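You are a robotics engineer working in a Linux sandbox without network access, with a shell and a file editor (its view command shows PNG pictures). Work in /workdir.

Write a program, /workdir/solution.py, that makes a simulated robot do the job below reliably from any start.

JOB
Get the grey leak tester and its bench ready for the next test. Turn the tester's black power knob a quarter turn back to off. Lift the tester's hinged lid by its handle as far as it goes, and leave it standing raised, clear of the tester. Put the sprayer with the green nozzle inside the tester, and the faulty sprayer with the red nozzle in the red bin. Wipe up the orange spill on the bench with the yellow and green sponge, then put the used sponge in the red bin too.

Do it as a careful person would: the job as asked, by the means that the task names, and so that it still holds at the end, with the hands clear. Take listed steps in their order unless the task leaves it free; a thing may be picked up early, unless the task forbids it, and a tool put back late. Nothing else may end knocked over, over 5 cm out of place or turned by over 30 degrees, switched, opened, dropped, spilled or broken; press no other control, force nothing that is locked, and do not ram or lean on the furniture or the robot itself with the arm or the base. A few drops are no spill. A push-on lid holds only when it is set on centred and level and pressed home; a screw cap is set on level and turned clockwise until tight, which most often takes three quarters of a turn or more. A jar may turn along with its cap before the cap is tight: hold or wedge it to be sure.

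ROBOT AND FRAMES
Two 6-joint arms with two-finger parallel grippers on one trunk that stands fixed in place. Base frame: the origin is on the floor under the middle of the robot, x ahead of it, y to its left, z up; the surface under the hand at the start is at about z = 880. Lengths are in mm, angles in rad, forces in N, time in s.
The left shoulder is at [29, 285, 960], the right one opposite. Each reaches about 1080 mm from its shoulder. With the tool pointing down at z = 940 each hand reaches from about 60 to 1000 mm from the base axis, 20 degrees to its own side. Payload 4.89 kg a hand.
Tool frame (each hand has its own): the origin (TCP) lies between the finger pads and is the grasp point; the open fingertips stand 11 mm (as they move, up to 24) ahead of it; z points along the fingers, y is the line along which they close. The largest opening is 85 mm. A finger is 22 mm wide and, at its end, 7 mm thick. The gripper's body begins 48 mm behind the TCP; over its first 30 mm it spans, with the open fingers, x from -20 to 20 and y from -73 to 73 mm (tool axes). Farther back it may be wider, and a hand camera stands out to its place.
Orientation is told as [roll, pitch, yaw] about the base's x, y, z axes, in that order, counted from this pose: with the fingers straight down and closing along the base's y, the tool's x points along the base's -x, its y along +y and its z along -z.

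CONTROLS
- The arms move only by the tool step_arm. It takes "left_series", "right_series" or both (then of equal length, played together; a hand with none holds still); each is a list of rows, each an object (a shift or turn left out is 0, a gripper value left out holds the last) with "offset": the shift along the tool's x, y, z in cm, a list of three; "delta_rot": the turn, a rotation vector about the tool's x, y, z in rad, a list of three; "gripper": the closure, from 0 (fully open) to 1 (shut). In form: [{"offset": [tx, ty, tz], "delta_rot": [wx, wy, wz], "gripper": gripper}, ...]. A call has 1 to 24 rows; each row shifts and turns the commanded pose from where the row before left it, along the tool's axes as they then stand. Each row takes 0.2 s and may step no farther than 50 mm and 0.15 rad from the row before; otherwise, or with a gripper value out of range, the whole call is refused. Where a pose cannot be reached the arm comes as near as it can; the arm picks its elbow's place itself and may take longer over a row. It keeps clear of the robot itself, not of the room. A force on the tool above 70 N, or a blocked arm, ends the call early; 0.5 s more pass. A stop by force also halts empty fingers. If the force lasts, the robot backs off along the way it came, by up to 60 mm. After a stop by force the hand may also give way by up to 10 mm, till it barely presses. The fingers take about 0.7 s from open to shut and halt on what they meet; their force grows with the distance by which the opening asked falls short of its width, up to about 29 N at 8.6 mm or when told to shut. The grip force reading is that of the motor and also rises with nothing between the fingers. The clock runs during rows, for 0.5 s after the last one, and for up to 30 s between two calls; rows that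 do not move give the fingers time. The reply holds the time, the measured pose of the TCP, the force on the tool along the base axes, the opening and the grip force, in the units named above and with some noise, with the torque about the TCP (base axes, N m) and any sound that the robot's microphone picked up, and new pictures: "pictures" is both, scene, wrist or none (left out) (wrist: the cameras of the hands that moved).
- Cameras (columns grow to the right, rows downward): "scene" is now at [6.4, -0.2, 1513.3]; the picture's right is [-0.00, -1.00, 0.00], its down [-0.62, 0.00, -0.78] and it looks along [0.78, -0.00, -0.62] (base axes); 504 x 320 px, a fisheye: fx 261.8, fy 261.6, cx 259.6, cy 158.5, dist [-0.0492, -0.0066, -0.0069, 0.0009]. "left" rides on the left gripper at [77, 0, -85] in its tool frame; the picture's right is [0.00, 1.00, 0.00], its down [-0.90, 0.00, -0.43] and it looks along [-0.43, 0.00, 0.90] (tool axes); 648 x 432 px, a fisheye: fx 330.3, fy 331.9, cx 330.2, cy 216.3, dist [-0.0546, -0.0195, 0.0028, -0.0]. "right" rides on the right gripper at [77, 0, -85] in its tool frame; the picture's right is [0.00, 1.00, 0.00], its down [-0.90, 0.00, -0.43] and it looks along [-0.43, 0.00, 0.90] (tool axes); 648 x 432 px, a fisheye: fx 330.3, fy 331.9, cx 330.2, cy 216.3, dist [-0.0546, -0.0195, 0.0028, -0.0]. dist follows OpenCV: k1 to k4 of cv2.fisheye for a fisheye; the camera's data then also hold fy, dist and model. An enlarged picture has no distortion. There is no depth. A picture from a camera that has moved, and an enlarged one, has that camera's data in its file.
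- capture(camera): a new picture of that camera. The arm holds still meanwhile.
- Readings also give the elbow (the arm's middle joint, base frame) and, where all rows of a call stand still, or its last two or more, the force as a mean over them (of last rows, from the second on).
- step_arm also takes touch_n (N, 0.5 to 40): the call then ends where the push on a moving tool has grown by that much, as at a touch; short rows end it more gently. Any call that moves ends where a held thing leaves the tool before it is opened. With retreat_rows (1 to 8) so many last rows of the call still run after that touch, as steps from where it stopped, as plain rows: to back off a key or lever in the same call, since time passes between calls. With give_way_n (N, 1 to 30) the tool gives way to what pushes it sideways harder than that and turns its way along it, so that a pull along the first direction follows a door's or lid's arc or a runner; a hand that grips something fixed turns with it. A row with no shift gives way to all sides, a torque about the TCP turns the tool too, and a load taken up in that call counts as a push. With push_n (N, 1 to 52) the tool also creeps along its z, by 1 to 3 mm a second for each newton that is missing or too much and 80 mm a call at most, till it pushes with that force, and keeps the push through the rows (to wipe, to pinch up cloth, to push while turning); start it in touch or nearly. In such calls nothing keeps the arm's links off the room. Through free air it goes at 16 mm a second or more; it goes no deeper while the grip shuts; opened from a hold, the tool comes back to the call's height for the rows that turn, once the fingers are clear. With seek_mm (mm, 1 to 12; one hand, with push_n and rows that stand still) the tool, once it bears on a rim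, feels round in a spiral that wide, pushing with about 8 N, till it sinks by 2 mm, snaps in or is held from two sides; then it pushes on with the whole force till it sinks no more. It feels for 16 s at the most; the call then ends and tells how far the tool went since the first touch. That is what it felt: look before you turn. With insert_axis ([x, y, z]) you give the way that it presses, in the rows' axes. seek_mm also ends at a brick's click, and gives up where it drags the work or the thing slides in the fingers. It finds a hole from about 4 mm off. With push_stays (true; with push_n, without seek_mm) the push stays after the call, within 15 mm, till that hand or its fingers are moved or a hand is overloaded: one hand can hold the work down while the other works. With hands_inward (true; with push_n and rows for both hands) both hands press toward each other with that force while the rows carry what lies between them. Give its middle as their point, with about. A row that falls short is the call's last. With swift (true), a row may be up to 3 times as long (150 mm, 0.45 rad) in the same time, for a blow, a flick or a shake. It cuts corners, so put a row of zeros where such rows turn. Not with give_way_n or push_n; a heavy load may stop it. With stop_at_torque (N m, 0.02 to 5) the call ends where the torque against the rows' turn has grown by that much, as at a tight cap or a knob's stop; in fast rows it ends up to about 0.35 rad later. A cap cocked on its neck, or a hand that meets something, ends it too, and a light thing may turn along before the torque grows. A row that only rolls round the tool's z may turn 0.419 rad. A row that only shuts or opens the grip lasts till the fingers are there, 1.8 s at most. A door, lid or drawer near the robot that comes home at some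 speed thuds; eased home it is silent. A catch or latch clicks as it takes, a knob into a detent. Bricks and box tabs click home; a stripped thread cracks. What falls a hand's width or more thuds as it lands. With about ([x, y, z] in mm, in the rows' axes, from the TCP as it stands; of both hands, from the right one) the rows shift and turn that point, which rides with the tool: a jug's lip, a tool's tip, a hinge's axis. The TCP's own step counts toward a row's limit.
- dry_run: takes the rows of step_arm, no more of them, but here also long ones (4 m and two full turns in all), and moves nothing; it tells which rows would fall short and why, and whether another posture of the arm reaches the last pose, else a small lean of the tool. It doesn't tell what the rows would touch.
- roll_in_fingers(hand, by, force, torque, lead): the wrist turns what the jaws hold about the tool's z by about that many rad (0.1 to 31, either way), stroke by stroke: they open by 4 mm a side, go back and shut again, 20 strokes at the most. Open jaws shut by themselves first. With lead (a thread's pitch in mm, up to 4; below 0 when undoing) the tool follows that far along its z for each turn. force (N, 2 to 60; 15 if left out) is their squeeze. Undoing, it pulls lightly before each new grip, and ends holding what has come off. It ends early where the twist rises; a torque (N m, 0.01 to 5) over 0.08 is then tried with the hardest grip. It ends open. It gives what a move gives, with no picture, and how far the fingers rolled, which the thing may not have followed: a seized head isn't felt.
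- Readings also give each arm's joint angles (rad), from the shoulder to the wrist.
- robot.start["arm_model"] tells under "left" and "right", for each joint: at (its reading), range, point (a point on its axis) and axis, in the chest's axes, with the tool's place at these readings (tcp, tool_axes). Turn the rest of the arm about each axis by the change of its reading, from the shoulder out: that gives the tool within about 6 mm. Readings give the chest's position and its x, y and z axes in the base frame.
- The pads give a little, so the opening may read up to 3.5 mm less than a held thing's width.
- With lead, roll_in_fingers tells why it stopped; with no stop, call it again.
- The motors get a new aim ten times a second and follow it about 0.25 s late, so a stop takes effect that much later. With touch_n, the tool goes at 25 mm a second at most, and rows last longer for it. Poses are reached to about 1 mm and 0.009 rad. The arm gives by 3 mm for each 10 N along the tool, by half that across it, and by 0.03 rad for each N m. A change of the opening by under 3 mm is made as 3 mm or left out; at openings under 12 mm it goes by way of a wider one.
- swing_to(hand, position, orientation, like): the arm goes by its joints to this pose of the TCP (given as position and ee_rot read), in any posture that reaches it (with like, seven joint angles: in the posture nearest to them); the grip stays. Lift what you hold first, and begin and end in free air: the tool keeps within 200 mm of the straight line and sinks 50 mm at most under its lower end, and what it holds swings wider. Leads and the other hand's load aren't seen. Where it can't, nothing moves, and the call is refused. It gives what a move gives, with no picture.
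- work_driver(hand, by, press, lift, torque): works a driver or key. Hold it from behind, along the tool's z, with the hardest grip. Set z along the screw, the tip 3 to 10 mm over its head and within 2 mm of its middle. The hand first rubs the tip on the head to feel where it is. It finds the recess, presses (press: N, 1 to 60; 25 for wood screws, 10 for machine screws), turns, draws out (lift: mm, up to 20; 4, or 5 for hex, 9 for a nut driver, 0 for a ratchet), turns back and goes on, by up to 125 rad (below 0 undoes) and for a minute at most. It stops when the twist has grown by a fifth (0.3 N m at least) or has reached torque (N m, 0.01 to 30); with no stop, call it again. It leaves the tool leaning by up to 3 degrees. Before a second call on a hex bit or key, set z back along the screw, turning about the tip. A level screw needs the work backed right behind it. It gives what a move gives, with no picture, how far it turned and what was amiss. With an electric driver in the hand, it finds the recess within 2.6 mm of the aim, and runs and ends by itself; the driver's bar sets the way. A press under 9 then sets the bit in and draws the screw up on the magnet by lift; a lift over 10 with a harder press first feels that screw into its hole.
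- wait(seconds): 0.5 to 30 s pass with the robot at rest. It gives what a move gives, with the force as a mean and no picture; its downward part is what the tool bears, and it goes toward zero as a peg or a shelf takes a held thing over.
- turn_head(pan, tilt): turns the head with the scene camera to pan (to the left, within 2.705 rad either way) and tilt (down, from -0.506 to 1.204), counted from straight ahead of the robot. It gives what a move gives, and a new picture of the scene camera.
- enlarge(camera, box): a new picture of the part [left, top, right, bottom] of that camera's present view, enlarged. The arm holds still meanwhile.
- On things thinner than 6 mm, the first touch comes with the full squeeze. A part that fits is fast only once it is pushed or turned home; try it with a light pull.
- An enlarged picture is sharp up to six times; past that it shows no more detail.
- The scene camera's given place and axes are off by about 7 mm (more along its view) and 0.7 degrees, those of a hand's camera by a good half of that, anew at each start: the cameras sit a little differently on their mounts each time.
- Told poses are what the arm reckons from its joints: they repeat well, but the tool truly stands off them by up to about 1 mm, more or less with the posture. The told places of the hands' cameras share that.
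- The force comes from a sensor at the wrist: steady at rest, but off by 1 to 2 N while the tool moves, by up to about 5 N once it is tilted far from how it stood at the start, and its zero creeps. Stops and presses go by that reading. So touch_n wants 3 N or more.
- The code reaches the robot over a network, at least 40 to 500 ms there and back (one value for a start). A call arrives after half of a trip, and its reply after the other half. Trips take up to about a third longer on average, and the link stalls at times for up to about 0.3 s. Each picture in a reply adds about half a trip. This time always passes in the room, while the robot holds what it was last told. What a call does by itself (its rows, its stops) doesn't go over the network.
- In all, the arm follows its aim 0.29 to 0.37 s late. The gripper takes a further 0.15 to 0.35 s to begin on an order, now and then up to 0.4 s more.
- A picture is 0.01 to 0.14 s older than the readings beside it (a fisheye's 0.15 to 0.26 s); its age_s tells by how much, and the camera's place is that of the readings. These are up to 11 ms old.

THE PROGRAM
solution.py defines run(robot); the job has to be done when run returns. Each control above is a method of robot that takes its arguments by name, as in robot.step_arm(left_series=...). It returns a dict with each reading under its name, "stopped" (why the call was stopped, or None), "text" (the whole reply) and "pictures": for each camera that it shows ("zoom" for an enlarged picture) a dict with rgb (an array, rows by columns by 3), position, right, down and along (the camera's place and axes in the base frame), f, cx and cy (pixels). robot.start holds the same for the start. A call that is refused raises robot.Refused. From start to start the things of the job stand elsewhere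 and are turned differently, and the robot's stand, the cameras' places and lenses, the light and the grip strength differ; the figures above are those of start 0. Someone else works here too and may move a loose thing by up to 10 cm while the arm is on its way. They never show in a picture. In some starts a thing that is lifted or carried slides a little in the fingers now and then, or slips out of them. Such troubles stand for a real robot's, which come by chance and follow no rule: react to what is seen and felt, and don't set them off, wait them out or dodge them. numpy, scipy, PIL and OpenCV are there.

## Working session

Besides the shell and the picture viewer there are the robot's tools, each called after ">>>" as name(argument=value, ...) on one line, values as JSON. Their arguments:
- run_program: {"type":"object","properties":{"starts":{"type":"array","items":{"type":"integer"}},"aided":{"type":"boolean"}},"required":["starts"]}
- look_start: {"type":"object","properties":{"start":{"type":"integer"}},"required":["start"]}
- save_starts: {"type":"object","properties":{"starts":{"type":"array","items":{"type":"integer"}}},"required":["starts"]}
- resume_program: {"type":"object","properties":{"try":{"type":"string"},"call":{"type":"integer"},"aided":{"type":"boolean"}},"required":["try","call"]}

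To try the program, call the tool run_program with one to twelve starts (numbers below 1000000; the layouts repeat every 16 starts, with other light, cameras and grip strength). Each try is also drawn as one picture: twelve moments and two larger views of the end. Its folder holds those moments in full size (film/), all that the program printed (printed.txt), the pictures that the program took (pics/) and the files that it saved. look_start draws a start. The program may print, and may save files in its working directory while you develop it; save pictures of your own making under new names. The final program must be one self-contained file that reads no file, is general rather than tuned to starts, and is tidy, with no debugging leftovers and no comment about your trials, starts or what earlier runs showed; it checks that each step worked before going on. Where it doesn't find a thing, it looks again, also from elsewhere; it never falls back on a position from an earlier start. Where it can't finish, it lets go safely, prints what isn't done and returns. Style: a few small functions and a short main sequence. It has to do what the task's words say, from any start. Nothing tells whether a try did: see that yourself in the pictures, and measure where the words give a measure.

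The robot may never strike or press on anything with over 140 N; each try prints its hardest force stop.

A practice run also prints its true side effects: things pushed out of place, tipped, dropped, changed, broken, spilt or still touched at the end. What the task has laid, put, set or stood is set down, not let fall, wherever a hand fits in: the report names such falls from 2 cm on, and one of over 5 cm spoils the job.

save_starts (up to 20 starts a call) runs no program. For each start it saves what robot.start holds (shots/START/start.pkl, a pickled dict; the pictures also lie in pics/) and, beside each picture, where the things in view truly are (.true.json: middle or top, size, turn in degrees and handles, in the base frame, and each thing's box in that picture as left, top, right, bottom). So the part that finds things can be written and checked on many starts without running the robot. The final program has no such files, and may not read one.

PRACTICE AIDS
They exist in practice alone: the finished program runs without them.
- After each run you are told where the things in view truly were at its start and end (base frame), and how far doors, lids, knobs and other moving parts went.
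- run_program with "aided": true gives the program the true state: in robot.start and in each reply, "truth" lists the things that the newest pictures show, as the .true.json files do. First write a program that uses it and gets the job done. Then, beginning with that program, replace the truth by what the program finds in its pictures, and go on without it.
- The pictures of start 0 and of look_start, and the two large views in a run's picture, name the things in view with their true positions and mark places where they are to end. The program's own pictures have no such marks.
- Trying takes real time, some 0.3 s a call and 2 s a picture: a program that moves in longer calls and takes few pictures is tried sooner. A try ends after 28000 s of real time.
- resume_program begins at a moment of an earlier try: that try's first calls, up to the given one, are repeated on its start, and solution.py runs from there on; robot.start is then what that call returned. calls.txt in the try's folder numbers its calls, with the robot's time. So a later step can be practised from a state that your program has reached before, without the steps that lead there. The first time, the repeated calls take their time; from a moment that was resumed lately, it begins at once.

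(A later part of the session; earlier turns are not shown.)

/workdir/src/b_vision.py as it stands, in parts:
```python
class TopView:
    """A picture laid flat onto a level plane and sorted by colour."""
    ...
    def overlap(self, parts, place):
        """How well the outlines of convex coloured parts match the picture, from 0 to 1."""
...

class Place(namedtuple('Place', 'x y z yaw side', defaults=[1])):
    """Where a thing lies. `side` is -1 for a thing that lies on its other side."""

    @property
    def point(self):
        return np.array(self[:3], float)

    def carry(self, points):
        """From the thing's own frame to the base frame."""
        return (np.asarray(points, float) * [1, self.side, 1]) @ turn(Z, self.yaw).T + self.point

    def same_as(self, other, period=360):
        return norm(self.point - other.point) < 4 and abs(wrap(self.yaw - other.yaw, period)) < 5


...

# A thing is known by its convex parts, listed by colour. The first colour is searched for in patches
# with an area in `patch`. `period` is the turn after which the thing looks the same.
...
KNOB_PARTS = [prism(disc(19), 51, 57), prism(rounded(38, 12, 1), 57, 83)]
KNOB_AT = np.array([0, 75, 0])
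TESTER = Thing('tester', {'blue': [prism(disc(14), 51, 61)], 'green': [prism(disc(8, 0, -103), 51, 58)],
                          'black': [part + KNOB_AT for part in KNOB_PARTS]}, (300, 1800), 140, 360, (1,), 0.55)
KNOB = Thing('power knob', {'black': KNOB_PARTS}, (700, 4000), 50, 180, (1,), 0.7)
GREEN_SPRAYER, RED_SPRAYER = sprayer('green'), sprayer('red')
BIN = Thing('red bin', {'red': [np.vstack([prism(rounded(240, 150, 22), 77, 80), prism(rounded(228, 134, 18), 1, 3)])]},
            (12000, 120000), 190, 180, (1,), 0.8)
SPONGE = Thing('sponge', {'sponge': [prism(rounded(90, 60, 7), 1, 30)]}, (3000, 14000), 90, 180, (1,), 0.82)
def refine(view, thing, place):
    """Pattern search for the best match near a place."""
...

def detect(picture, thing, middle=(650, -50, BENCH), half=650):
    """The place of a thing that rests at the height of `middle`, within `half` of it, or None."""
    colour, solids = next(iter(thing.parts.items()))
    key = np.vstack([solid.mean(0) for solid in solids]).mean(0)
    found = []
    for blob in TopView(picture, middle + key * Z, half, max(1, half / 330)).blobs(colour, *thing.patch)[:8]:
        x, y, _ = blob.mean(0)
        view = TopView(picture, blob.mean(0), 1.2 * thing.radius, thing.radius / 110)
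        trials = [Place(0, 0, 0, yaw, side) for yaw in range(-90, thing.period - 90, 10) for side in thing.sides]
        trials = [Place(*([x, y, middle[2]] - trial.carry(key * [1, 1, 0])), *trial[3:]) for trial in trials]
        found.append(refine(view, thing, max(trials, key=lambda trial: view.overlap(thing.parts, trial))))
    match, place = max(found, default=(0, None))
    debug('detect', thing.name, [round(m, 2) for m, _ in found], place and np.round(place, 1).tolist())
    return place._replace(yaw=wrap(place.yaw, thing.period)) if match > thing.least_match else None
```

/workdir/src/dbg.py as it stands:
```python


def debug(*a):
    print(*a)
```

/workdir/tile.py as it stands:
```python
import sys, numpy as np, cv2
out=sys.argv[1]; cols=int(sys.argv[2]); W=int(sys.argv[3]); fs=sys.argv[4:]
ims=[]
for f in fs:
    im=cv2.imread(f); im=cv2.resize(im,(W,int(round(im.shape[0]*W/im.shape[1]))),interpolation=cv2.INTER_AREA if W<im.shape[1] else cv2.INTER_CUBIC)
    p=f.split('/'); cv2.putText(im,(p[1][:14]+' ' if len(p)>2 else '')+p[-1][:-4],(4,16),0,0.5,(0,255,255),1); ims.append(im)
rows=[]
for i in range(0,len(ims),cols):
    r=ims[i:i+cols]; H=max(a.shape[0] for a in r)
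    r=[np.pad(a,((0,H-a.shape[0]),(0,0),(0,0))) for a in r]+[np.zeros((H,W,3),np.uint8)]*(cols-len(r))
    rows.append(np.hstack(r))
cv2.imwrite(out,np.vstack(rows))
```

View /workdir/v/a.png

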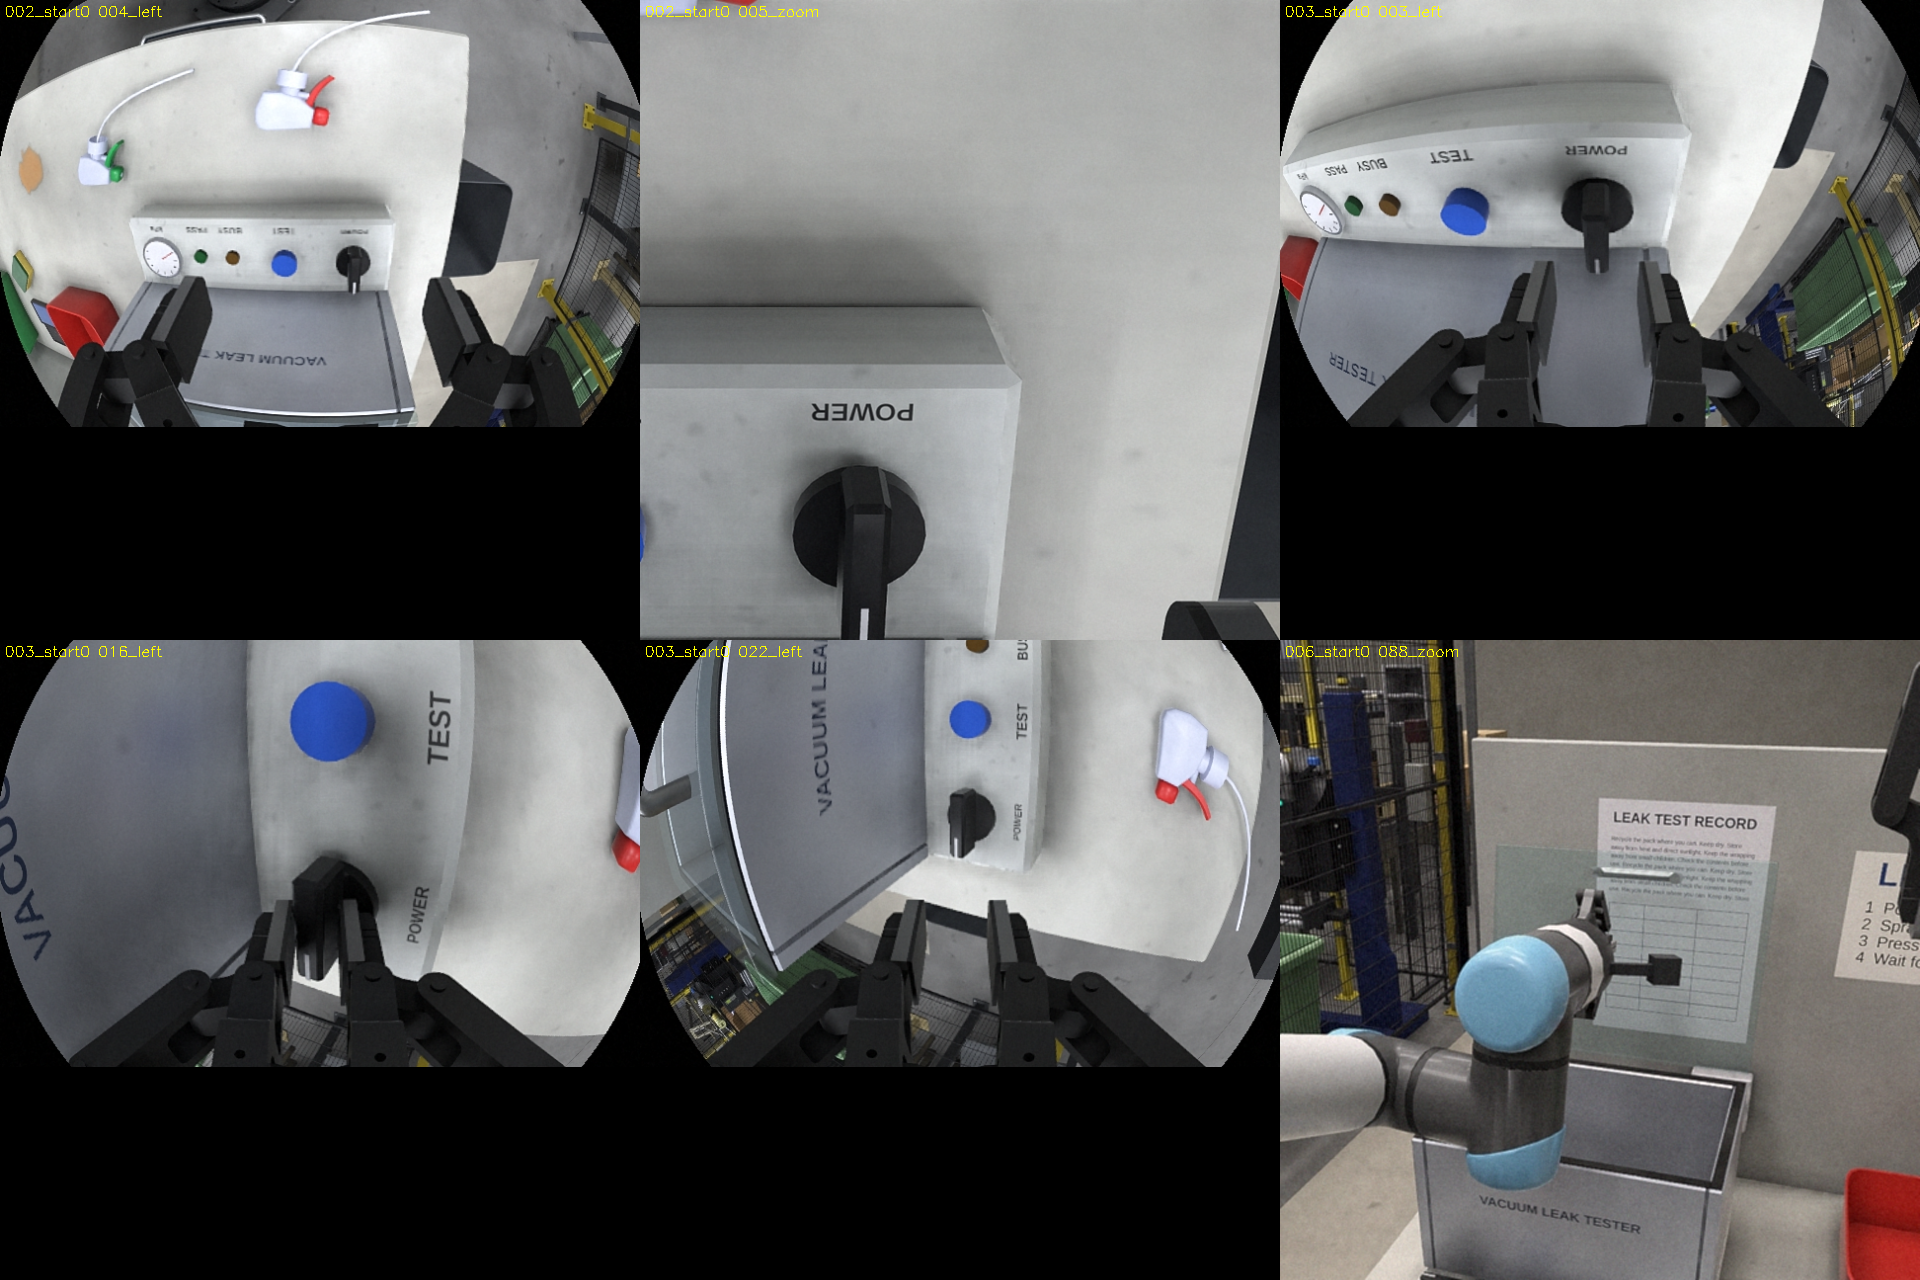

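```bash
cd /workdir && cat > src/a_core.py <<'E'
"""Gets the leak tester and its bench ready for the next test.

Lengths are in mm, angles in degrees, forces in N, all in the robot's base frame.
"""
from collections import namedtuple

import cv2
import numpy as np
from scipy.optimize import least_squares
from scipy.spatial.transform import Rotation

BENCH = 880.0
OVER_BENCH, OVER_TESTER, LOOKOUT = 1030.0, 1200.0, 1320.0
TRIES = 5
X, Y, Z = np.eye(3)
DOWN = np.diag([-1.0, 1.0, -1.0])


class Failed(Exception):
    """A step could not be done."""


class Slipped(Exception):
    """The held thing left the fingers."""


# ---------------------------------------------------------------- geometry

def turn(axis, degrees):
    return Rotation.from_rotvec(np.radians(degrees) * np.asarray(axis)).as_matrix()


def wrap(degrees, period=360):
    return (degrees + period / 2) % period - period / 2


def bearing(vector):
    return np.degrees(np.arctan2(vector[1], vector[0]))


def norm(vector):
    return float(np.linalg.norm(vector))


def at_height(point, z):
    return np.array([point[0], point[1], z], float)


def upright(yaw):
    """Tool axes with the fingers straight down."""
    return turn(Z, yaw) @ DOWN


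def leaning(axes, direction, degrees):
    """Tool axes tilted so that the fingertips swing toward a compass direction."""
    return turn(turn(Z, direction) @ Y, -degrees) @ axes


def prism(outline, low, high):
    return np.array([[x, y, z] for x, y in outline for z in (low, high)], float)


def rounded(length, width, radius, x=0.0, y=0.0):
    """Outline of a rectangle with round corners."""
    angles = np.radians(np.arange(7.5, 360, 15))
    circle = np.c_[np.cos(angles), np.sin(angles)]
    return np.sign(circle) * (np.array([length, width]) / 2 - radius) + radius * circle + [x, y]


def disc(radius, x=0.0, y=0.0):
    return rounded(2 * radius, 2 * radius, radius, x, y)


class Place(namedtuple('Place', 'x y z yaw side', defaults=[1])):
    """Where a thing lies. `side` is -1 for a thing that lies on its other side."""

    @property
    def point(self):
        return np.array(self[:3], float)

    def carry(self, points):
        """From the thing's own frame to the base frame."""
        return (np.asarray(points, float) * [1, self.side, 1]) @ turn(Z, self.yaw).T + self.point

    def offset(self, x, y, z=0, yaw=0, side=1):
        return Place(*self.carry([x, y, z]), self.yaw + yaw, side)

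    def gap(self, points, length, width):
        """How far points lie outside a rectangle round this place, seen from above."""
        local = (np.asarray(points) - self.point) @ turn(Z, self.yaw)
        return np.max(np.abs(local[..., :2]) - [length / 2, width / 2], -1)

    def same_as(self, other, period):
        return norm(self.point - other.point) < 6 and abs(wrap(self.yaw - other.yaw, period)) < 6


# ---------------------------------------------------------------- arms

class Hand:
    """One arm with its gripper and camera. Keeps track of the commanded pose."""

    def __init__(self, robot, side):
        self.robot, self.side, self.reply = robot, side, robot.start
        self.sign = 1 if side == 'left' else -1
        self.shoulder = np.add(robot.start['chest position'], robot.start['arm_model'][side]['point'][0])
        self.position, self.axes = self.measured()
        self.camera_shift = np.zeros(3)
        self.first_view = self.look(), self.position, self.axes
        self.chamber = None
        self.taken_from = None

    def read(self, name):
        return np.array(self.reply[f'{self.side}_{name}'], float)

    def measured(self):
        return self.read('position'), Rotation.from_euler('xyz', self.read('ee_rot')).as_matrix() @ DOWN

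    def heading(self, point):
        """Direction of the arm's plane when the wrist is over this point."""
        arm = point[:2] - self.shoulder[:2]
        return bearing(arm) + self.sign * np.degrees(np.arcsin(min(1, 127 / norm(arm))))

    def twist(self, position, axes):
        """How far the wrist's roll is from the middle of its range in this pose."""
        return abs(self._unwound(position, axes)[6] - self.heading(position))

    def reaches(self, position, axes):
        """Whether the elbow is still bent a little in this pose."""
        wrist = position - 242 * axes[:, 2]
        across = turn(Z, self.heading(wrist)) @ Y
        link = np.cross(across, axes[:, 2])
        arm = wrist + 100 * link / norm(link) - self.shoulder
        return norm(arm - across * (arm @ across)) < 806

    def within_reach(self, position, axes):
        """The pose, with the fingers leaning outward as far as the arm needs to get there."""
        leans = (leaning(axes, bearing(position - self.shoulder), lean) for lean in np.arange(0, 60, 0.5))
        return position, next((lean for lean in leans if self.reaches(position, lean)), axes)

    def _unwound(self, position, axes):
        """A pose as position, lean and a yaw that lies within the wrist's range."""
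        lean = np.cross(-Z, axes[:, 2])
        lean *= np.degrees(np.arccos(np.clip(-axes[2, 2], -1, 1))) / max(norm(lean), 1e-9)
        heading = self.heading(position)
        yaw = heading + wrap(bearing(-(turn(lean, -1) @ axes)[:, 0]) - heading)
        return np.r_[position, lean, yaw]

    def _divided(self, poses, step, swing):
        """The way from the commanded pose through the poses, in short steps."""
        corners = [self._unwound(*pose) for pose in [(self.position, self.axes), *poses]]
        for start, end in zip(corners, corners[1:]):
            way = end - start
            count = int(max(norm(way[:3]) / step, (norm(way[3:6]) + abs(way[6])) / swing) - 1e-3) + 1
            for pose in np.linspace(start, end, count + 1)[1:]:
                yield pose[:3], turn(pose[3:6], 1) @ upright(pose[6])

    def _play(self, rows, **options):
        self.reply = self.robot.step_arm(**{f'{self.side}_series': rows}, **options)
        if self.reply['stopped']:
            self.position, self.axes = self.measured()
            if 'left the tool' in self.reply['stopped']:
                debug('SLIPPED', self.side, self.position, self.reply['time'])
                raise Slipped
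        return self.reply['stopped']

    def move(self, *poses, step=40, swing=8, **options):
        """Goes through (position, axes) poses. Returns why it stopped short, or None."""
        way = [self.within_reach(*pose) for pose in self._divided(poses, step, swing)]
        way = list(self._divided(way, step, swing))
        for first in range(0, len(way), 24):
            rows = []
            for position, axes in way[first:first + 24]:
                rows.append({'offset': (self.axes.T @ (position - self.position) / 10).tolist(),
                             'delta_rot': Rotation.from_matrix(self.axes.T @ axes).as_rotvec().tolist()})
                self.position, self.axes = position, axes
            if self._play(rows, **options):
                return self.reply['stopped']
            if norm(self.read('position') - self.position) > 8:
                debug('SHORT', self.side, self.position, self.read('position'), self.reply['text'][:300])
                self.position, self.axes = self.measured()
                return 'it fell short'
        return None

    def go(self, *poses, **options):
        """A move through free air, which has to arrive."""
        stopped = self.move(*poses, **options)
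        if stopped:
            raise Failed(f'the {self.side} arm did not get through ({stopped})')

    def travel(self, position, axes, load=()):
        """Goes up, across and down to a pose, over the tester if the hand or its `load` would meet it."""
        outline = np.vstack([prism(disc(75), -60, 0), [100, 0, -100], *load])
        height = OVER_BENCH
        for point, way in self._divided([(position, axes)], 20, 5):
            if self.chamber and self.chamber.gap(point + outline @ way.T, 240, 310).min() < 15:
                height = OVER_TESTER
        if norm((position - self.position)[:2]) < 25 and np.trace(self.axes.T @ axes) > 2.8:
            height = BENCH
        self.go((at_height(self.position, max(height, self.position[2])), self.axes),
                (at_height(position, max(height, position[2])), axes), (position, axes))

    def park(self):
        self.travel(np.array([250, 620 * self.sign, LOOKOUT]), upright(0))

    def grip(self, opening):
        """Drives the fingers to an opening and returns the one they reach."""
        self._play([{'gripper': 1 - opening / 85}])
        return float(self.read('grip_width'))

    def holds(self, least):
        """Whether the fingers press on something at least this wide."""
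        return self.read('grip_width') > least and self.read('finger_force') > 4

    def look(self, point=None, radius=0):
        """A picture from rest: the whole view, or enlarged round a point."""
        self.reply = self.robot.wait(seconds=0.5)
        if point is None:
            picture = self.robot.capture(camera=self.side)['pictures'][self.side]
        else:
            picture = self.robot.enlarge(camera=self.side, box=self._box(point, radius))['pictures']['zoom']
        return dict(picture, position=picture['position'] + self.axes @ self.camera_shift)

    def _box(self, point, radius):
        """The part of the camera's present view that shows the surroundings of a point."""
        camera, position, axes = self.first_view
        point = position + axes @ self.axes.T @ (point - self.position)
        rows, columns = camera['rgb'].shape[:2]
        half = min(camera['f'] * np.arctan(radius / norm(point - camera['position'])), rows / 2 - 1)
        middle = np.clip(project(camera, point), half, [columns - 1 - half, rows - 1 - half])
        return [int(value) for value in np.r_[middle - half, middle + half]]

    def camera_error(self):
        """How far the camera sits off its told place, by where it sees the open fingertips."""
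        picture, (position, axes) = self.look(), self.measured()
        corners = np.array([[11, -46, 11], [11, 46, 11], [-11, -42.6, 11], [-11, 42.6, 11]])
        tips = project(picture, position + corners[:2] @ axes.T)
        seen = np.transpose([fingertip_edges(picture['rgb'], *tip) for tip in zip(tips, (1, -1))]).ravel()

        def misfit(shift):
            pixels = project(picture, position + (corners - shift) @ axes.T)
            return np.r_[np.r_[pixels[:2, 1], pixels[2:, 0]] - seen, 0.05 * shift]

        fit = least_squares(misfit, np.zeros(3))
        debug('calibrate', self.side, fit.x.round(2), fit.fun[:4].round(2))
        return fit.x

    def calibrate(self, spots):
        """Corrects the camera's place from a few spots with the bright bench behind the fingers."""
        errors = []
        for spot in spots:
            self.travel(at_height(spot, OVER_BENCH), upright(0))
            errors.append(self.camera_error())
        self.camera_shift = np.median([error for error in errors if norm(error) < 14] or [np.zeros(3)], 0)


# ---------------------------------------------------------------- vision

def project(picture, points):
    """Pixels at which a camera sees points."""
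    offsets = np.asarray(points, float) - picture['position']
    x, y, z = (offsets @ picture[name] for name in ('right', 'down', 'along'))
    if picture.get('model') == 'fisheye':
        radius = np.hypot(x, y) + 1e-9
        angle = np.arctan2(radius, z)
        scale = angle * np.polyval([*picture['dist'][::-1], 1], angle ** 2) / radius
    else:
        scale = 1 / np.maximum(z, 1e-3)
    return np.stack([picture['cx'] + picture['f'] * x * scale,
                     picture['cy'] + picture.get('fy', picture['f']) * y * scale], -1)


def fingertip_edges(rgb, tip, inward):
    """Top row and innermost column of the dark fingertip near the pixel `tip`."""
    zoom, left, top = 4, int(tip[0]) - 45 + 5 * inward, int(tip[1]) - 35
    window = rgb[top:top + 105, left:left + 90].max(2).astype(np.float32)
    window = cv2.resize(cv2.GaussianBlur(window, (0, 0), 0.7), None, fx=zoom, fy=zoom, interpolation=cv2.INTER_CUBIC)
    dark = window < np.percentile(window, [15, 80]).mean() + 10
    _, labels, stats, _ = cv2.connectedComponentsWithStats(dark.astype(np.uint8))
    rows, columns = np.nonzero(labels == 1 + np.argmax(stats[1:, cv2.CC_STAT_AREA]))
    inner = columns.max() + 1 if inward > 0 else columns.min()
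    return top + rows.min() / zoom - 0.5, left + inner / zoom - 0.5
E
python - <<'E'
s=open('/workdir/src/b_vision.py').read()
a=s.index("class Place("); b=s.index("# A thing is known")
s=s[:a]+s[b:]
a=s.index("def detect(")
s=s[:a]+'''def matches(picture, thing, middle, half):
    """Likely places of a thing that rests at the height of `middle`, within `half` of it, best first."""
    colour, solids = next(iter(thing.parts.items()))
    key = np.vstack([solid.mean(0) for solid in solids]).mean(0)
    found = []
    for blob in TopView(picture, middle + key * Z, half, max(1, half / 330)).blobs(colour, *thing.patch)[:8]:
        x, y, _ = blob.mean(0)
        view = TopView(picture, blob.mean(0), 1.2 * thing.radius, thing.radius / 110)
        trials = [Place(0, 0, 0, yaw, side) for yaw in range(-90, thing.period - 90, 10) for side in thing.sides]
        trials = [Place(*([x, y, middle[2]] - trial.carry(key * [1, 1, 0])), *trial[3:]) for trial in trials]
        match, place = refine(view, thing, max(trials, key=lambda trial: view.overlap(thing.parts, trial)))
        found.append((match, place._replace(yaw=wrap(place.yaw, thing.period))))
    found.sort(reverse=True)
    debug('match', thing.name, half, [round(m, 2) for m, _ in found], found and np.round(found[0][1], 1).tolist())
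    return found


def examine(hand, thing, point):
    """The place of a thing near a point, from an enlarged picture, or None."""
    half = 1.5 * thing.radius
    found = matches(hand.look(point, half), thing, point, half)
    return found[0][1] if found and found[0][0] > thing.least_match else None


def lookouts(hand):
    """Brings the hand to one place after another from which it sees the bench, the nearest first."""
    spots = [np.array([x, y * hand.sign, LOOKOUT]) for x, y in ((340, 200), (440, -60), (480, 420), (540, 120))]
    for spot in spots:
        hand.travel(spot, upright(0))
        yield hand.look()


def find(hand, thing):
    """Searches the bench for a thing."""
    for picture in lookouts(hand):
        for _, guess in matches(picture, thing, np.array([650, -50, BENCH]), 650)[:3]:
            place = examine(hand, thing, guess.point)
            if place:
                return place
    raise Failed(f'the {thing.name} was not found')
'''
open('/workdir/src/b_vision.py','w').write(s)
E
cat > src/c_steps.py <<'E'


# ---------------------------------------------------------------- the tester

def find_tester(hand):
    """Finds the tester, then measures it from close by."""
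    tester = find(hand, TESTER)
    hand.chamber = tester.offset(*CHAMBER_AT)
    hand.calibrate([tester.carry([-170, y, 0]) for y in (-60, -110, -160)])
    for _ in range(TRIES):
        over_panel(hand, tester)
        seen = examine(hand, TESTER, tester.point)
        if seen:
            return seen
        tester = find(hand, TESTER)
    raise Failed('the tester could not be measured')


def over_panel(hand, tester):
    hand.travel(tester.carry([-50, -15, 180]), upright(tester.yaw))


def knob_is_off(hand, tester):
    """Whether the knob's blade lies along the panel."""
    over_panel(hand, tester)
    hand.grip(85)
    knob = examine(hand, KNOB, tester.carry(KNOB_AT))
    return knob is not None and abs(wrap(knob.yaw - tester.yaw - 90, 180)) < 12


def switch_off(hand, tester):
    """Turns the knob back to its stop, with the hand leaning away from the chamber's wall."""
    axes = leaning(upright(tester.yaw), tester.yaw, 25)
    grasp = tester.carry(KNOB_AT + 75 * Z) - 16 * axes[:, 2]
    clear = grasp - 70 * axes[:, 2]
    for _ in range(TRIES):
        hand.travel(clear, axes)
        hand.grip(34)
        if not hand.move((grasp, axes), step=8, touch_n=8) and 8 < hand.grip(0) < 16:
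            hand.move((grasp, axes @ turn(Z, -86)), swing=4)
            hand.move((grasp, axes @ turn(Z, -96)), swing=1.7, stop_at_torque=0.3)
            debug('knob', hand.reply['text'][-200:].split('\n')[-2:], hand.read('wrist_force'))
        hand.grip(26)
        hand.go((clear, hand.axes), step=20)
        if knob_is_off(hand, tester):
            return
    raise Failed('the knob did not turn to off')


def lid_pose(tester, angle, point, pitch, ahead):
    """The pose that brings a point `ahead` of the TCP to a point of the lid, with the fingers `pitch` below level."""
    axes = leaning(upright(tester.yaw + 90), tester.yaw, 90 - pitch)
    return tester.carry(HINGE_AT + turn(Y, angle) @ point) - ahead * axes[:, 2], axes


def lift_by_handle(hand, tester):
    """Swings the lid up by its handle as far as the arm reaches. Returns the lid's angle."""
    def on_handle(angle, gap=0):
        return lid_pose(tester, angle, HANDLE, max(45, angle - 10), 15 + gap)

    hand.travel(*on_handle(0, 70))
    hand.grip(34)
    angle = 0
    if not hand.move(on_handle(0), step=8, touch_n=8) and 8 < hand.grip(0) < 16:
        arc = [angle for angle in range(2, LID_STOP, 2) if all(hand.reaches(*on_handle(angle, gap)) for gap in (0, 65))]
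        hand.go(*map(on_handle, arc), step=10)
        debug('lid', arc[-1], hand.read('wrist_force'), hand.read('grip_width'))
        angle = arc[-1] if hand.holds(8) else 0
    hand.grip(24)
    hand.go((hand.position - 65 * hand.axes[:, 2], hand.axes), step=15)
    return angle


def ease_to_stop(hand, tester, angle):
    """Eases the raised lid on to its stop with a fingertip behind the handle. Returns whether it got there."""
    def on_face(angle):
        return lid_pose(tester, angle, [-205, 0, -10], 10, 24)

    position, axes = on_face(angle - 8)
    back = turn(Z, tester.yaw) @ -X
    hand.go((hand.position + 60 * back, hand.axes))
    hand.grip(0)
    hand.go((position + 70 * back + 30 * Z, axes), (position, axes))
    hand.move(*map(on_face, range(angle - 6, LID_STOP - 3, 2)), step=8, touch_n=14)
    debug('push', hand.read('wrist_force'), hand.reply['stopped'])
    stopped = hand.move(on_face(LID_STOP + 6), step=3, touch_n=8)
    miss = norm(hand.position - on_face(LID_STOP)[0])
    debug('stop', miss, hand.read('wrist_force'), hand.reply['stopped'])
    hand.go((hand.position + 170 * back, axes))
    hand.grip(85)
    return bool(stopped) and miss < 12


def raise_lid(hand, tester):
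    for _ in range(TRIES):
        angle = lift_by_handle(hand, tester)
        if angle and ease_to_stop(hand, tester, angle):
            return
    raise Failed('the lid did not come up to its stop')


# ---------------------------------------------------------------- taking and putting

# Where the fingers take a thing, how wide they come down round it, and the opening they are then asked for.
Grasp = namedtuple('Grasp', 'position axes opening squeeze')
SPRAYER_OUTLINE = np.array([[54, -41, 0], [54, 38, 0], [-82, 144, 0], [-50, 60, 0]])


def fingertips_at(hand, point, axes, opening):
    """A pose within reach with the lower fingertip at the height of a point between them."""
    _, axes = hand.within_reach(point + 75 * Z, axes)
    return point - 23 * axes[:, 2] + Z * np.abs(axes[2, :2]) @ [11, opening / 2 + 7], axes


def collar_grasp(hand, place):
    """Takes a sprayer across its collar, clear of the trigger, with the camera over its head if the wrist allows."""
    point, yaw = place.carry([-9.5, 2, 2]), place.yaw - 12 * place.side
    axes = upright(yaw + 180) if hand.twist(point, upright(yaw + 180)) < 140 else upright(yaw)
    return Grasp(*fingertips_at(hand, point, axes, 36), 36, 0)


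def sponge_grasp(hand, place, box):
    """Takes the sponge across its width, leaning away from the bin if that is close."""
    point = place.carry([0, 0, 8])
    axes = min(upright(place.yaw), upright(place.yaw + 180), key=lambda axes: hand.twist(point, axes))
    knuckles = point + prism(rounded(28, 140, 1), -50, -50) @ axes.T
    lean = np.clip(8 - box.gap(knuckles, 240, 150).min(), 0, 16)
    return Grasp(*fingertips_at(hand, point, leaning(axes, bearing(box.point - point), lean), 30), 74, 30)


def take(hand, thing, grasp_of):
    """Finds a thing, follows it if it is moved, and lifts it. Returns where it lay and the grasp."""
    hand.grip(85)
    place = find(hand, thing)
    for _ in range(2 * TRIES):
        grasp = grasp_of(place)
        hand.travel(grasp.position + 50 * Z, grasp.axes)
        expected, place = place, examine(hand, thing, place.point)
        if place and place.same_as(expected, thing.period):
            grasp = grasp_of(place)
            if close_on(hand, grasp):
                return place, grasp
        place = place or find(hand, thing)
    raise Failed(f'the {thing.name} could not be taken')


def close_on(hand, grasp):
    """Comes down, grips and rises again. Returns whether the thing came along."""
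    above = grasp.position + 50 * Z, grasp.axes
    hand.travel(*above)
    hand.grip(grasp.opening)
    hand.move((grasp.position, grasp.axes), step=4, touch_n=6)
    debug('down', (hand.position - grasp.position).round(1), hand.reply['stopped'])
    if hand.position[2] < grasp.position[2] + 5:
        hand.grip(grasp.squeeze)
        debug('grip', hand.read('grip_width'), hand.read('finger_force'), hand.reply['time'])
        if not hand.holds(26):
            hand.grip(grasp.opening)
    hand.taken_from = grasp
    hand.go(above, step=15)
    if not hand.holds(26):
        hand.grip(85)
    return hand.holds(26)


def set_down(hand, position, axes, slack):
    """Lowers the held thing by feel and lets go. If it lands over `slack` too high, lifts it again and returns False."""
    above = hand.position, axes
    for _ in range(2):
        if hand.position[2] > position[2] + 4:
            hand.move((position - 12 * Z, axes), step=4, touch_n=4)
            debug('lower', (hand.position - position).round(1), hand.read('wrist_force'), hand.read('ft_torque'), hand.read('grip_width'))
    rests = hand.position[2] < position[2] + slack
    if rests:
        hand.grip(hand.taken_from.opening + 1)
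    hand.go(above, step=15)
    return rests


def put_back(hand, load=()):
    """Sets the held thing down where it was taken."""
    position, axes, _, _ = hand.taken_from
    hand.travel(position + 60 * Z, axes, load)
    set_down(hand, position, axes, 60)


def shows_in(hand, colour, holder, length, width):
    """Whether the hand's camera sees a patch of this colour in the bin or chamber below."""
    view = TopView(hand.look(), holder.point + 20 * Z, 200, 1.5)
    gaps = [holder.gap(blob.mean(0), length, width) for blob in view.blobs(colour, 120, 20000)]
    debug('shows', colour, np.round(gaps), [len(blob) * 2.25 for blob in view.blobs(colour, 120, 20000)])
    return min(gaps, default=1) < 0


def moved_with(grasp, place, target):
    """The hand's pose once the thing that it took at `place` lies at `target`."""
    rotation = turn(Z, target.yaw - place.yaw)
    return target.point + rotation @ (grasp.position - place.point), rotation @ grasp.axes


def load_of(grasp, place):
    """A held sprayer's outline in the tool's frame."""
    return (place.carry(SPRAYER_OUTLINE) - grasp.position) @ grasp.axes


def sprayer_into_tester(hand):
    """Lays the green sprayer along the chamber."""
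    chamber = hand.chamber
    for _ in range(TRIES):
        try:
            place, grasp = take(hand, GREEN_SPRAYER, lambda place: collar_grasp(hand, place))
            targets = [chamber.offset(8 * way, -48 * way * place.side, 0, 90 - 90 * way - 33 * place.side) for way in (1, -1)]
            position, axes = min((moved_with(grasp, place, target) for target in targets), key=lambda pose: hand.twist(*pose))
            hand.travel(position + 90 * Z, axes, load_of(grasp, place))
            if not set_down(hand, position, axes, 18):
                put_back(hand, load_of(grasp, place))
                continue
        except Slipped:
            hand.travel(chamber.carry([30, 0, 130]), upright(chamber.yaw + 60))
        if shows_in(hand, 'green', chamber, 200, 280):
            return
    raise Failed('the green sprayer did not get into the tester')


def bin_below(hand, box):
    """Checks from above that the bin still stands at `box`; finds it anew if not."""
    found = matches(hand.look(), BIN, box.point, 320)
    return found[0][1] if found and found[0][0] > 0.6 else find(hand, BIN)


def facing_away(hand, box):
    """The bin's place with its x toward the end that is farther from the arm."""
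    heading = hand.heading(box.point)
    return box._replace(yaw=heading + wrap(box.yaw - heading, 180))


def hover_over_bin(hand, box, pose_in, load=()):
    """Brings the hand above its pose in the bin, following the bin if it is moved. Returns the bin's place."""
    for _ in range(TRIES):
        position, axes = pose_in(facing_away(hand, box))
        hand.travel(at_height(position, OVER_BENCH), axes, load)
        seen = bin_below(hand, box)
        if seen.same_as(box, 180):
            break
        box = seen
    return facing_away(hand, box)


def sprayer_into_bin(hand, box):
    """Lays the red sprayer corner to corner in the bin, head first. Returns the bin's place."""
    def pose_in(box):
        position, axes = moved_with(grasp, place, box.offset(-54, -4 * place.side, 3, -102 * place.side))
        return position + 8 * Z, leaning(axes, box.yaw, 10)

    for _ in range(TRIES):
        try:
            place, grasp = take(hand, RED_SPRAYER, lambda place: collar_grasp(hand, place))
            load = load_of(grasp, place)
            hand.travel(at_height(box.point - 320 * X, OVER_BENCH), grasp.axes, load)
            box = hover_over_bin(hand, box, pose_in, load)
            if not set_down(hand, *pose_in(box), 18):
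                put_back(hand, load)
                continue
        except Slipped:
            pass
        box = look_into_bin(hand, box)
        if shows_in(hand, 'pale', box, 226, 131):
            return box
    raise Failed('the red sprayer did not get into the bin')


def look_into_bin(hand, box):
    hand.travel(at_height(box.carry([-30, 0, 0]), 1080), upright(90))
    hand.grip(85)
    return facing_away(hand, bin_below(hand, box))


# ---------------------------------------------------------------- the spill

def find_spill(hand):
    """The points of the largest orange patch on the bench."""
    for picture in lookouts(hand):
        for blob in TopView(picture, [650, -50, BENCH], 650, 2).blobs('orange', 2000, 40000)[:1]:
            spill = spill_near(hand, blob.mean(0))
            if len(spill):
                return spill
    raise Failed('the spill was not found')


def spill_near(hand, middle):
    """The orange points round a spot of the bench, seen from above."""
    hand.travel(at_height(middle + 35 * X, 1200), upright(0))
    view = TopView(hand.look(middle, 150), middle, 140, 1)
    blobs = view.blobs('orange', 10)
    debug('spill', [(len(blob), blob.mean(0).round()) for blob in blobs])
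    return np.vstack([np.empty((0, 3)), *blobs])


def wipe_over(hand, spill):
    """Presses the sponge on the bench beside the spill and draws it to and fro across it, lane by lane."""
    (near, right, _), (far, left, _) = spill.min(0), spill.max(0)
    reach = max(0, (far - near) / 2 - 25)
    lanes = (near + far) / 2 + np.linspace(-reach, reach, 2 + int(reach / 25))
    ends, axes = (left + 45, right - 45), upright(0)
    start = np.array([lanes.mean(), ends[0], BENCH + 22])
    hand.travel(start + 35 * Z, axes)
    hand.move((start, axes), step=2, touch_n=6)
    debug('press', hand.position, hand.read('wrist_force'))
    strokes = [np.array([x, y, hand.position[2]]) for x in [lanes.mean(), *lanes] for y in (*ends, ends[0])]
    hand.go(*[(point, axes) for point in strokes], step=12)
    debug('wiped', hand.position, hand.read('wrist_force'))


def wipe_spill(hand, box):
    spill = find_spill(hand)
    middle = spill.mean(0)
    for _ in range(2 * TRIES):
        try:
            if not hand.holds(26):
                take(hand, SPONGE, lambda place: sponge_grasp(hand, place, box))
            wipe_over(hand, spill)
            spill = spill_near(hand, middle)
        except Slipped:
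            continue
        if not len(spill):
            return
    raise Failed('some of the spill is left')


def sponge_into_bin(hand, box):
    """Sets the sponge down in the far half of the bin, beside the sprayer's tube."""
    def pose_in(box):
        return box.carry([38, -8, 40]), upright(box.yaw + 90)

    for _ in range(TRIES):
        try:
            if not hand.holds(26):
                take(hand, SPONGE, lambda place: sponge_grasp(hand, place, box))
            box = hover_over_bin(hand, box, pose_in)
            if not set_down(hand, *pose_in(box), 45):
                put_back(hand)
                continue
        except Slipped:
            pass
        box = look_into_bin(hand, box)
        if shows_in(hand, 'sponge', box, 226, 131):
            return
    raise Failed('the sponge did not get into the bin')


# ---------------------------------------------------------------- the job

def run(robot):
    left, right = Hand(robot, 'left'), Hand(robot, 'right')
    right.park()
    tester = find_tester(left)
    left.chamber = right.chamber = tester.offset(*CHAMBER_AT)
    switch_off(left, tester)
    raise_lid(left, tester)
    sprayer_into_tester(left)
    left.park()
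    right.calibrate([tester.carry([-150, y, 0]) for y in (-340, -400, -460)])
    box = sprayer_into_bin(right, find(right, BIN))
    wipe_spill(right, box)
    sponge_into_bin(right, box)
    right.park()
E
python - <<'E'
s=open('/workdir/src/b_vision.py').read()
s=s.replace("KNOB_AT = np.array([0, 75, 0])\n","KNOB_AT, CHAMBER_AT, HINGE_AT = np.array([[0, 75, 0], [160, -40, 52], [277, -40, 234]])\nHANDLE, LID_STOP = np.array([-210, 0, 35]), 100\n")
open('/workdir/src/b_vision.py','w').write(s)
E
cat > b.sh <<'E'
#!/bin/bash
cd /workdir; cat src/a_core.py src/dbg.py src/b_vision.py src/c_steps.py > solution.py; python -m pyflakes solution.py 2>/dev/null; python -c "import solution"
E
chmod +x b.sh; ./b.sh
```

```text
(no output)
```

>>> run_program(starts=[0])

```text
start 0: the program crashed; ended at 116 s after 55 calls; force stops 0; side effects: sponge was laid on the spill, not wiped over it; picture: runs/012_start0/film.png
truly, at the start (base frame, mm): tester power switch middle [598.0, 335.0, 944.0], turned to 90.0 degrees (shut 0.0, open 90.0); tester lid middle [755.0, 220.0, 1109.0], turned to -0.0 degrees (shut 0.0, open 100.0); green tipped sprayer middle [446.0, 61.0, 891.0], turned -95.0 degrees; red tipped sprayer middle [389.0, 325.0, 891.0], turned -90.0 degrees; red reject bin top [835.0, -150.0, 883.0], turned -90.0 degrees; sponge middle [706.0, -399.0, 896.0]
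truly, at the end (base frame, mm): tester power switch middle [598.0, 335.0, 944.0], turned to 0.0 degrees (shut 0.0, open 90.0); tester lid middle [891.0, 220.0, 1233.0], turned to 100.0 degrees (shut 0.0, open 100.0); green tipped sprayer middle [446.0, 61.0, 891.0], turned -95.0 degrees; red tipped sprayer middle [389.0, 325.0, 891.0], turned -90.0 degrees; red reject bin top [835.0, -150.0, 883.0], turned -90.0 degrees; sponge middle [706.0, -399.0, 896.0]; sprayer trigger middle [421.0, 297.0, 892.0], turned to -0.0 degrees (shut 0.0, open 20.0)
truly, parts that move: tester power switch turns from 0 (shut) to 90 (open) degrees: 90 at the start, -0 to 90 on the way, 0 at the end; tester lid turns from 0 (shut) to 100 (open) degrees: -0 at the start, -0 to 100 on the way, 100 at the end; sprayer trigger turns from 0 (shut) to 20 (open) degrees: -0 at the start, -0 to -0 on the way, -0 at the end; sprayer trigger turns from 0 (shut) to 20 (open) degrees: -0 at the start, -0 to -0 on the way, -0 at the end; test button slides from 0 (shut) to 4 (open) mm: -0 at the start, -0 to -0 on the way, -0 at the end; sprayer trigger turns from 0 (shut) to 20 (open) degrees: -0 at the start, -0 to -0 on the way, -0 at the end; top drawer slides from 0 (shut) to 420 (open) mm: 0 at the start, 0 to 0 on the way, 0 at the end

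calibrate left [ 13.13  10.18 -10.3 ] [-1.    0.96  0.04  0.08]
calibrate left [12.61  9.94 -9.6 ] [-0.88  0.84  0.04  0.07]
match tester 210.0 [0.85] [601.7, 256.1, 880.0, -1.6, 1.0]
SHORT left [597.04495001 331.23811672 969.50092459] [591.6 340.9 968.6] time: 46.3
left_position: [591.6, 340.9, 968.6]
left_ee_rot: [-0.401, -0.061, 1.489]
left_wrist_force: [-16.6, 26.8, 2.0]
left_ft_torque: [0.96, 1.13, 0.15]
left_grip_width: 17.6
left_finger_force: 29.0
left_joint angles: [-0.112, 0.042, 0.0, 2.166, 2.613, 1.552, 1.368]
left_elbow: [78.0, 415.0, 138
knob ['heard: click', 'stopped in row 7 (left hand): the torque grew by the amount asked; the commanded pose is now the measured one'] [-1.4  0.9  2.1]
match power knob 75.0 [0.86] [598.3, 327.2, 880.0, -81.1, 1.0]
lid 68 [-4.6 10.6 -1.6] 12.0
push [-0.5  0.2  1.8] None
stop 4.873302093010939 [ 2.7 -1.7  2.6] stopped in row 7 (left hand): the force on the tool changed by as much as was asked; the commanded pose now lies on the row's line, as far along as the tool got
match sprayer with the green nozzle 650 [0.83, 0.55] [463.1, -3.2, 880.0, -5.1, 1.0]
match sprayer with the green nozzle 112.5 [0.93] [465.6, -2.0, 880.0, -3.5, 1.0]
Traceback (most recent call last):
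  File "solution.py", line 799, in run
    sprayer_into_tester(left)
    ~~~~~~~~~~~~~~~~~~~^^^^^^
  File "solution.py", line 650, in sprayer_into_tester
    place, grasp = take(hand, GREEN_SPRAYER, lambda place: collar_grasp(hand, place))
                   ~~~~^^^^^^^^^^^^^^^^^^^^^^^^^^^^^^^^^^^^^^^^^^^^^^^^^^^^^^^^^^^^^^
  File "solution.py", line 575, in take
    grasp = grasp_of(place)
  File "solution.py", line 650, in <lambda>
    place, grasp = take(hand, GREEN_SPRAYER, lambda place: collar_grasp(hand, place))
                                                           ~~~~~~~~~~~~^^^^^^^^^^^^^
  File "solution.py", line 558, in collar_grasp
    return Grasp(*fingertips_at(hand, point, axes, 36), 36, 0)
                  ~~~~~~~~~~~~~^^^^^^^^^^^^^^^^^^^^^^^
  File "solution.py", line 551, in fingertips_at
    return point - 23 * axes[:, 2] + Z * np.abs(axes[2, :2]) @ [11, opening / 2 + 7], axes
                                     ~~^~~~~~~~~~~~~~~~~~~~~
ValueError: operands could not be broadcast together with shapes (3,) (2,)
```

```bash
cd /workdir && wc -l src/*.py solution.py; cat runs/012_start0/printed.txt | head -8 | cut -c1-200; ls runs/012_start0/pics/*.png; python tile.py v/a.png 3 640 $(ls runs/012_start0/pics/*.png | tail -n +6)
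```

```text
  281 src/a_core.py
  154 src/b_vision.py
  366 src/c_steps.py
    4 src/dbg.py
    5 src/say.py
  805 solution.py
 1615 total
match tester 650 [0.78, 0.52] [604.1, 254.0, 880.0, -1.1, 1.0]
match tester 210.0 [0.88] [604.8, 256.3, 880.0, -2.2, 1.0]
calibrate left [ 37.55   0.84 -44.07] [ 0.5  -0.5  -0.21  0.17]
calibrate left [ 13.13  10.18 -10.3 ] [-1.    0.96  0.04  0.08]
calibrate left [12.61  9.94 -9.6 ] [-0.88  0.84  0.04  0.07]
match tester 210.0 [0.85] [601.7, 256.1, 880.0, -1.6, 1.0]
SHORT left [597.04495001 331.23811672 969.50092459] [591.6 340.9 968.6] time: 46.3
left_position: [591.6, 340.9, 968.6]
runs/012_start0/pics/000_left.png
runs/012_start0/pics/000_right.png
runs/012_start0/pics/000_scene.png
runs/012_start0/pics/002_left.png
runs/012_start0/pics/004_right.png
runs/012_start0/pics/009_left.png
runs/012_start0/pics/012_zoom.png
runs/012_start0/pics/015_left.png
runs/012_start0/pics/019_left.png
runs/012_start0/pics/023_left.png
runs/012_start0/pics/027_zoom.png
runs/012_start0/pics/044_zoom.png
runs/012_start0/pics/071_left.png
runs/012_start0/pics/073_zoom.png
```

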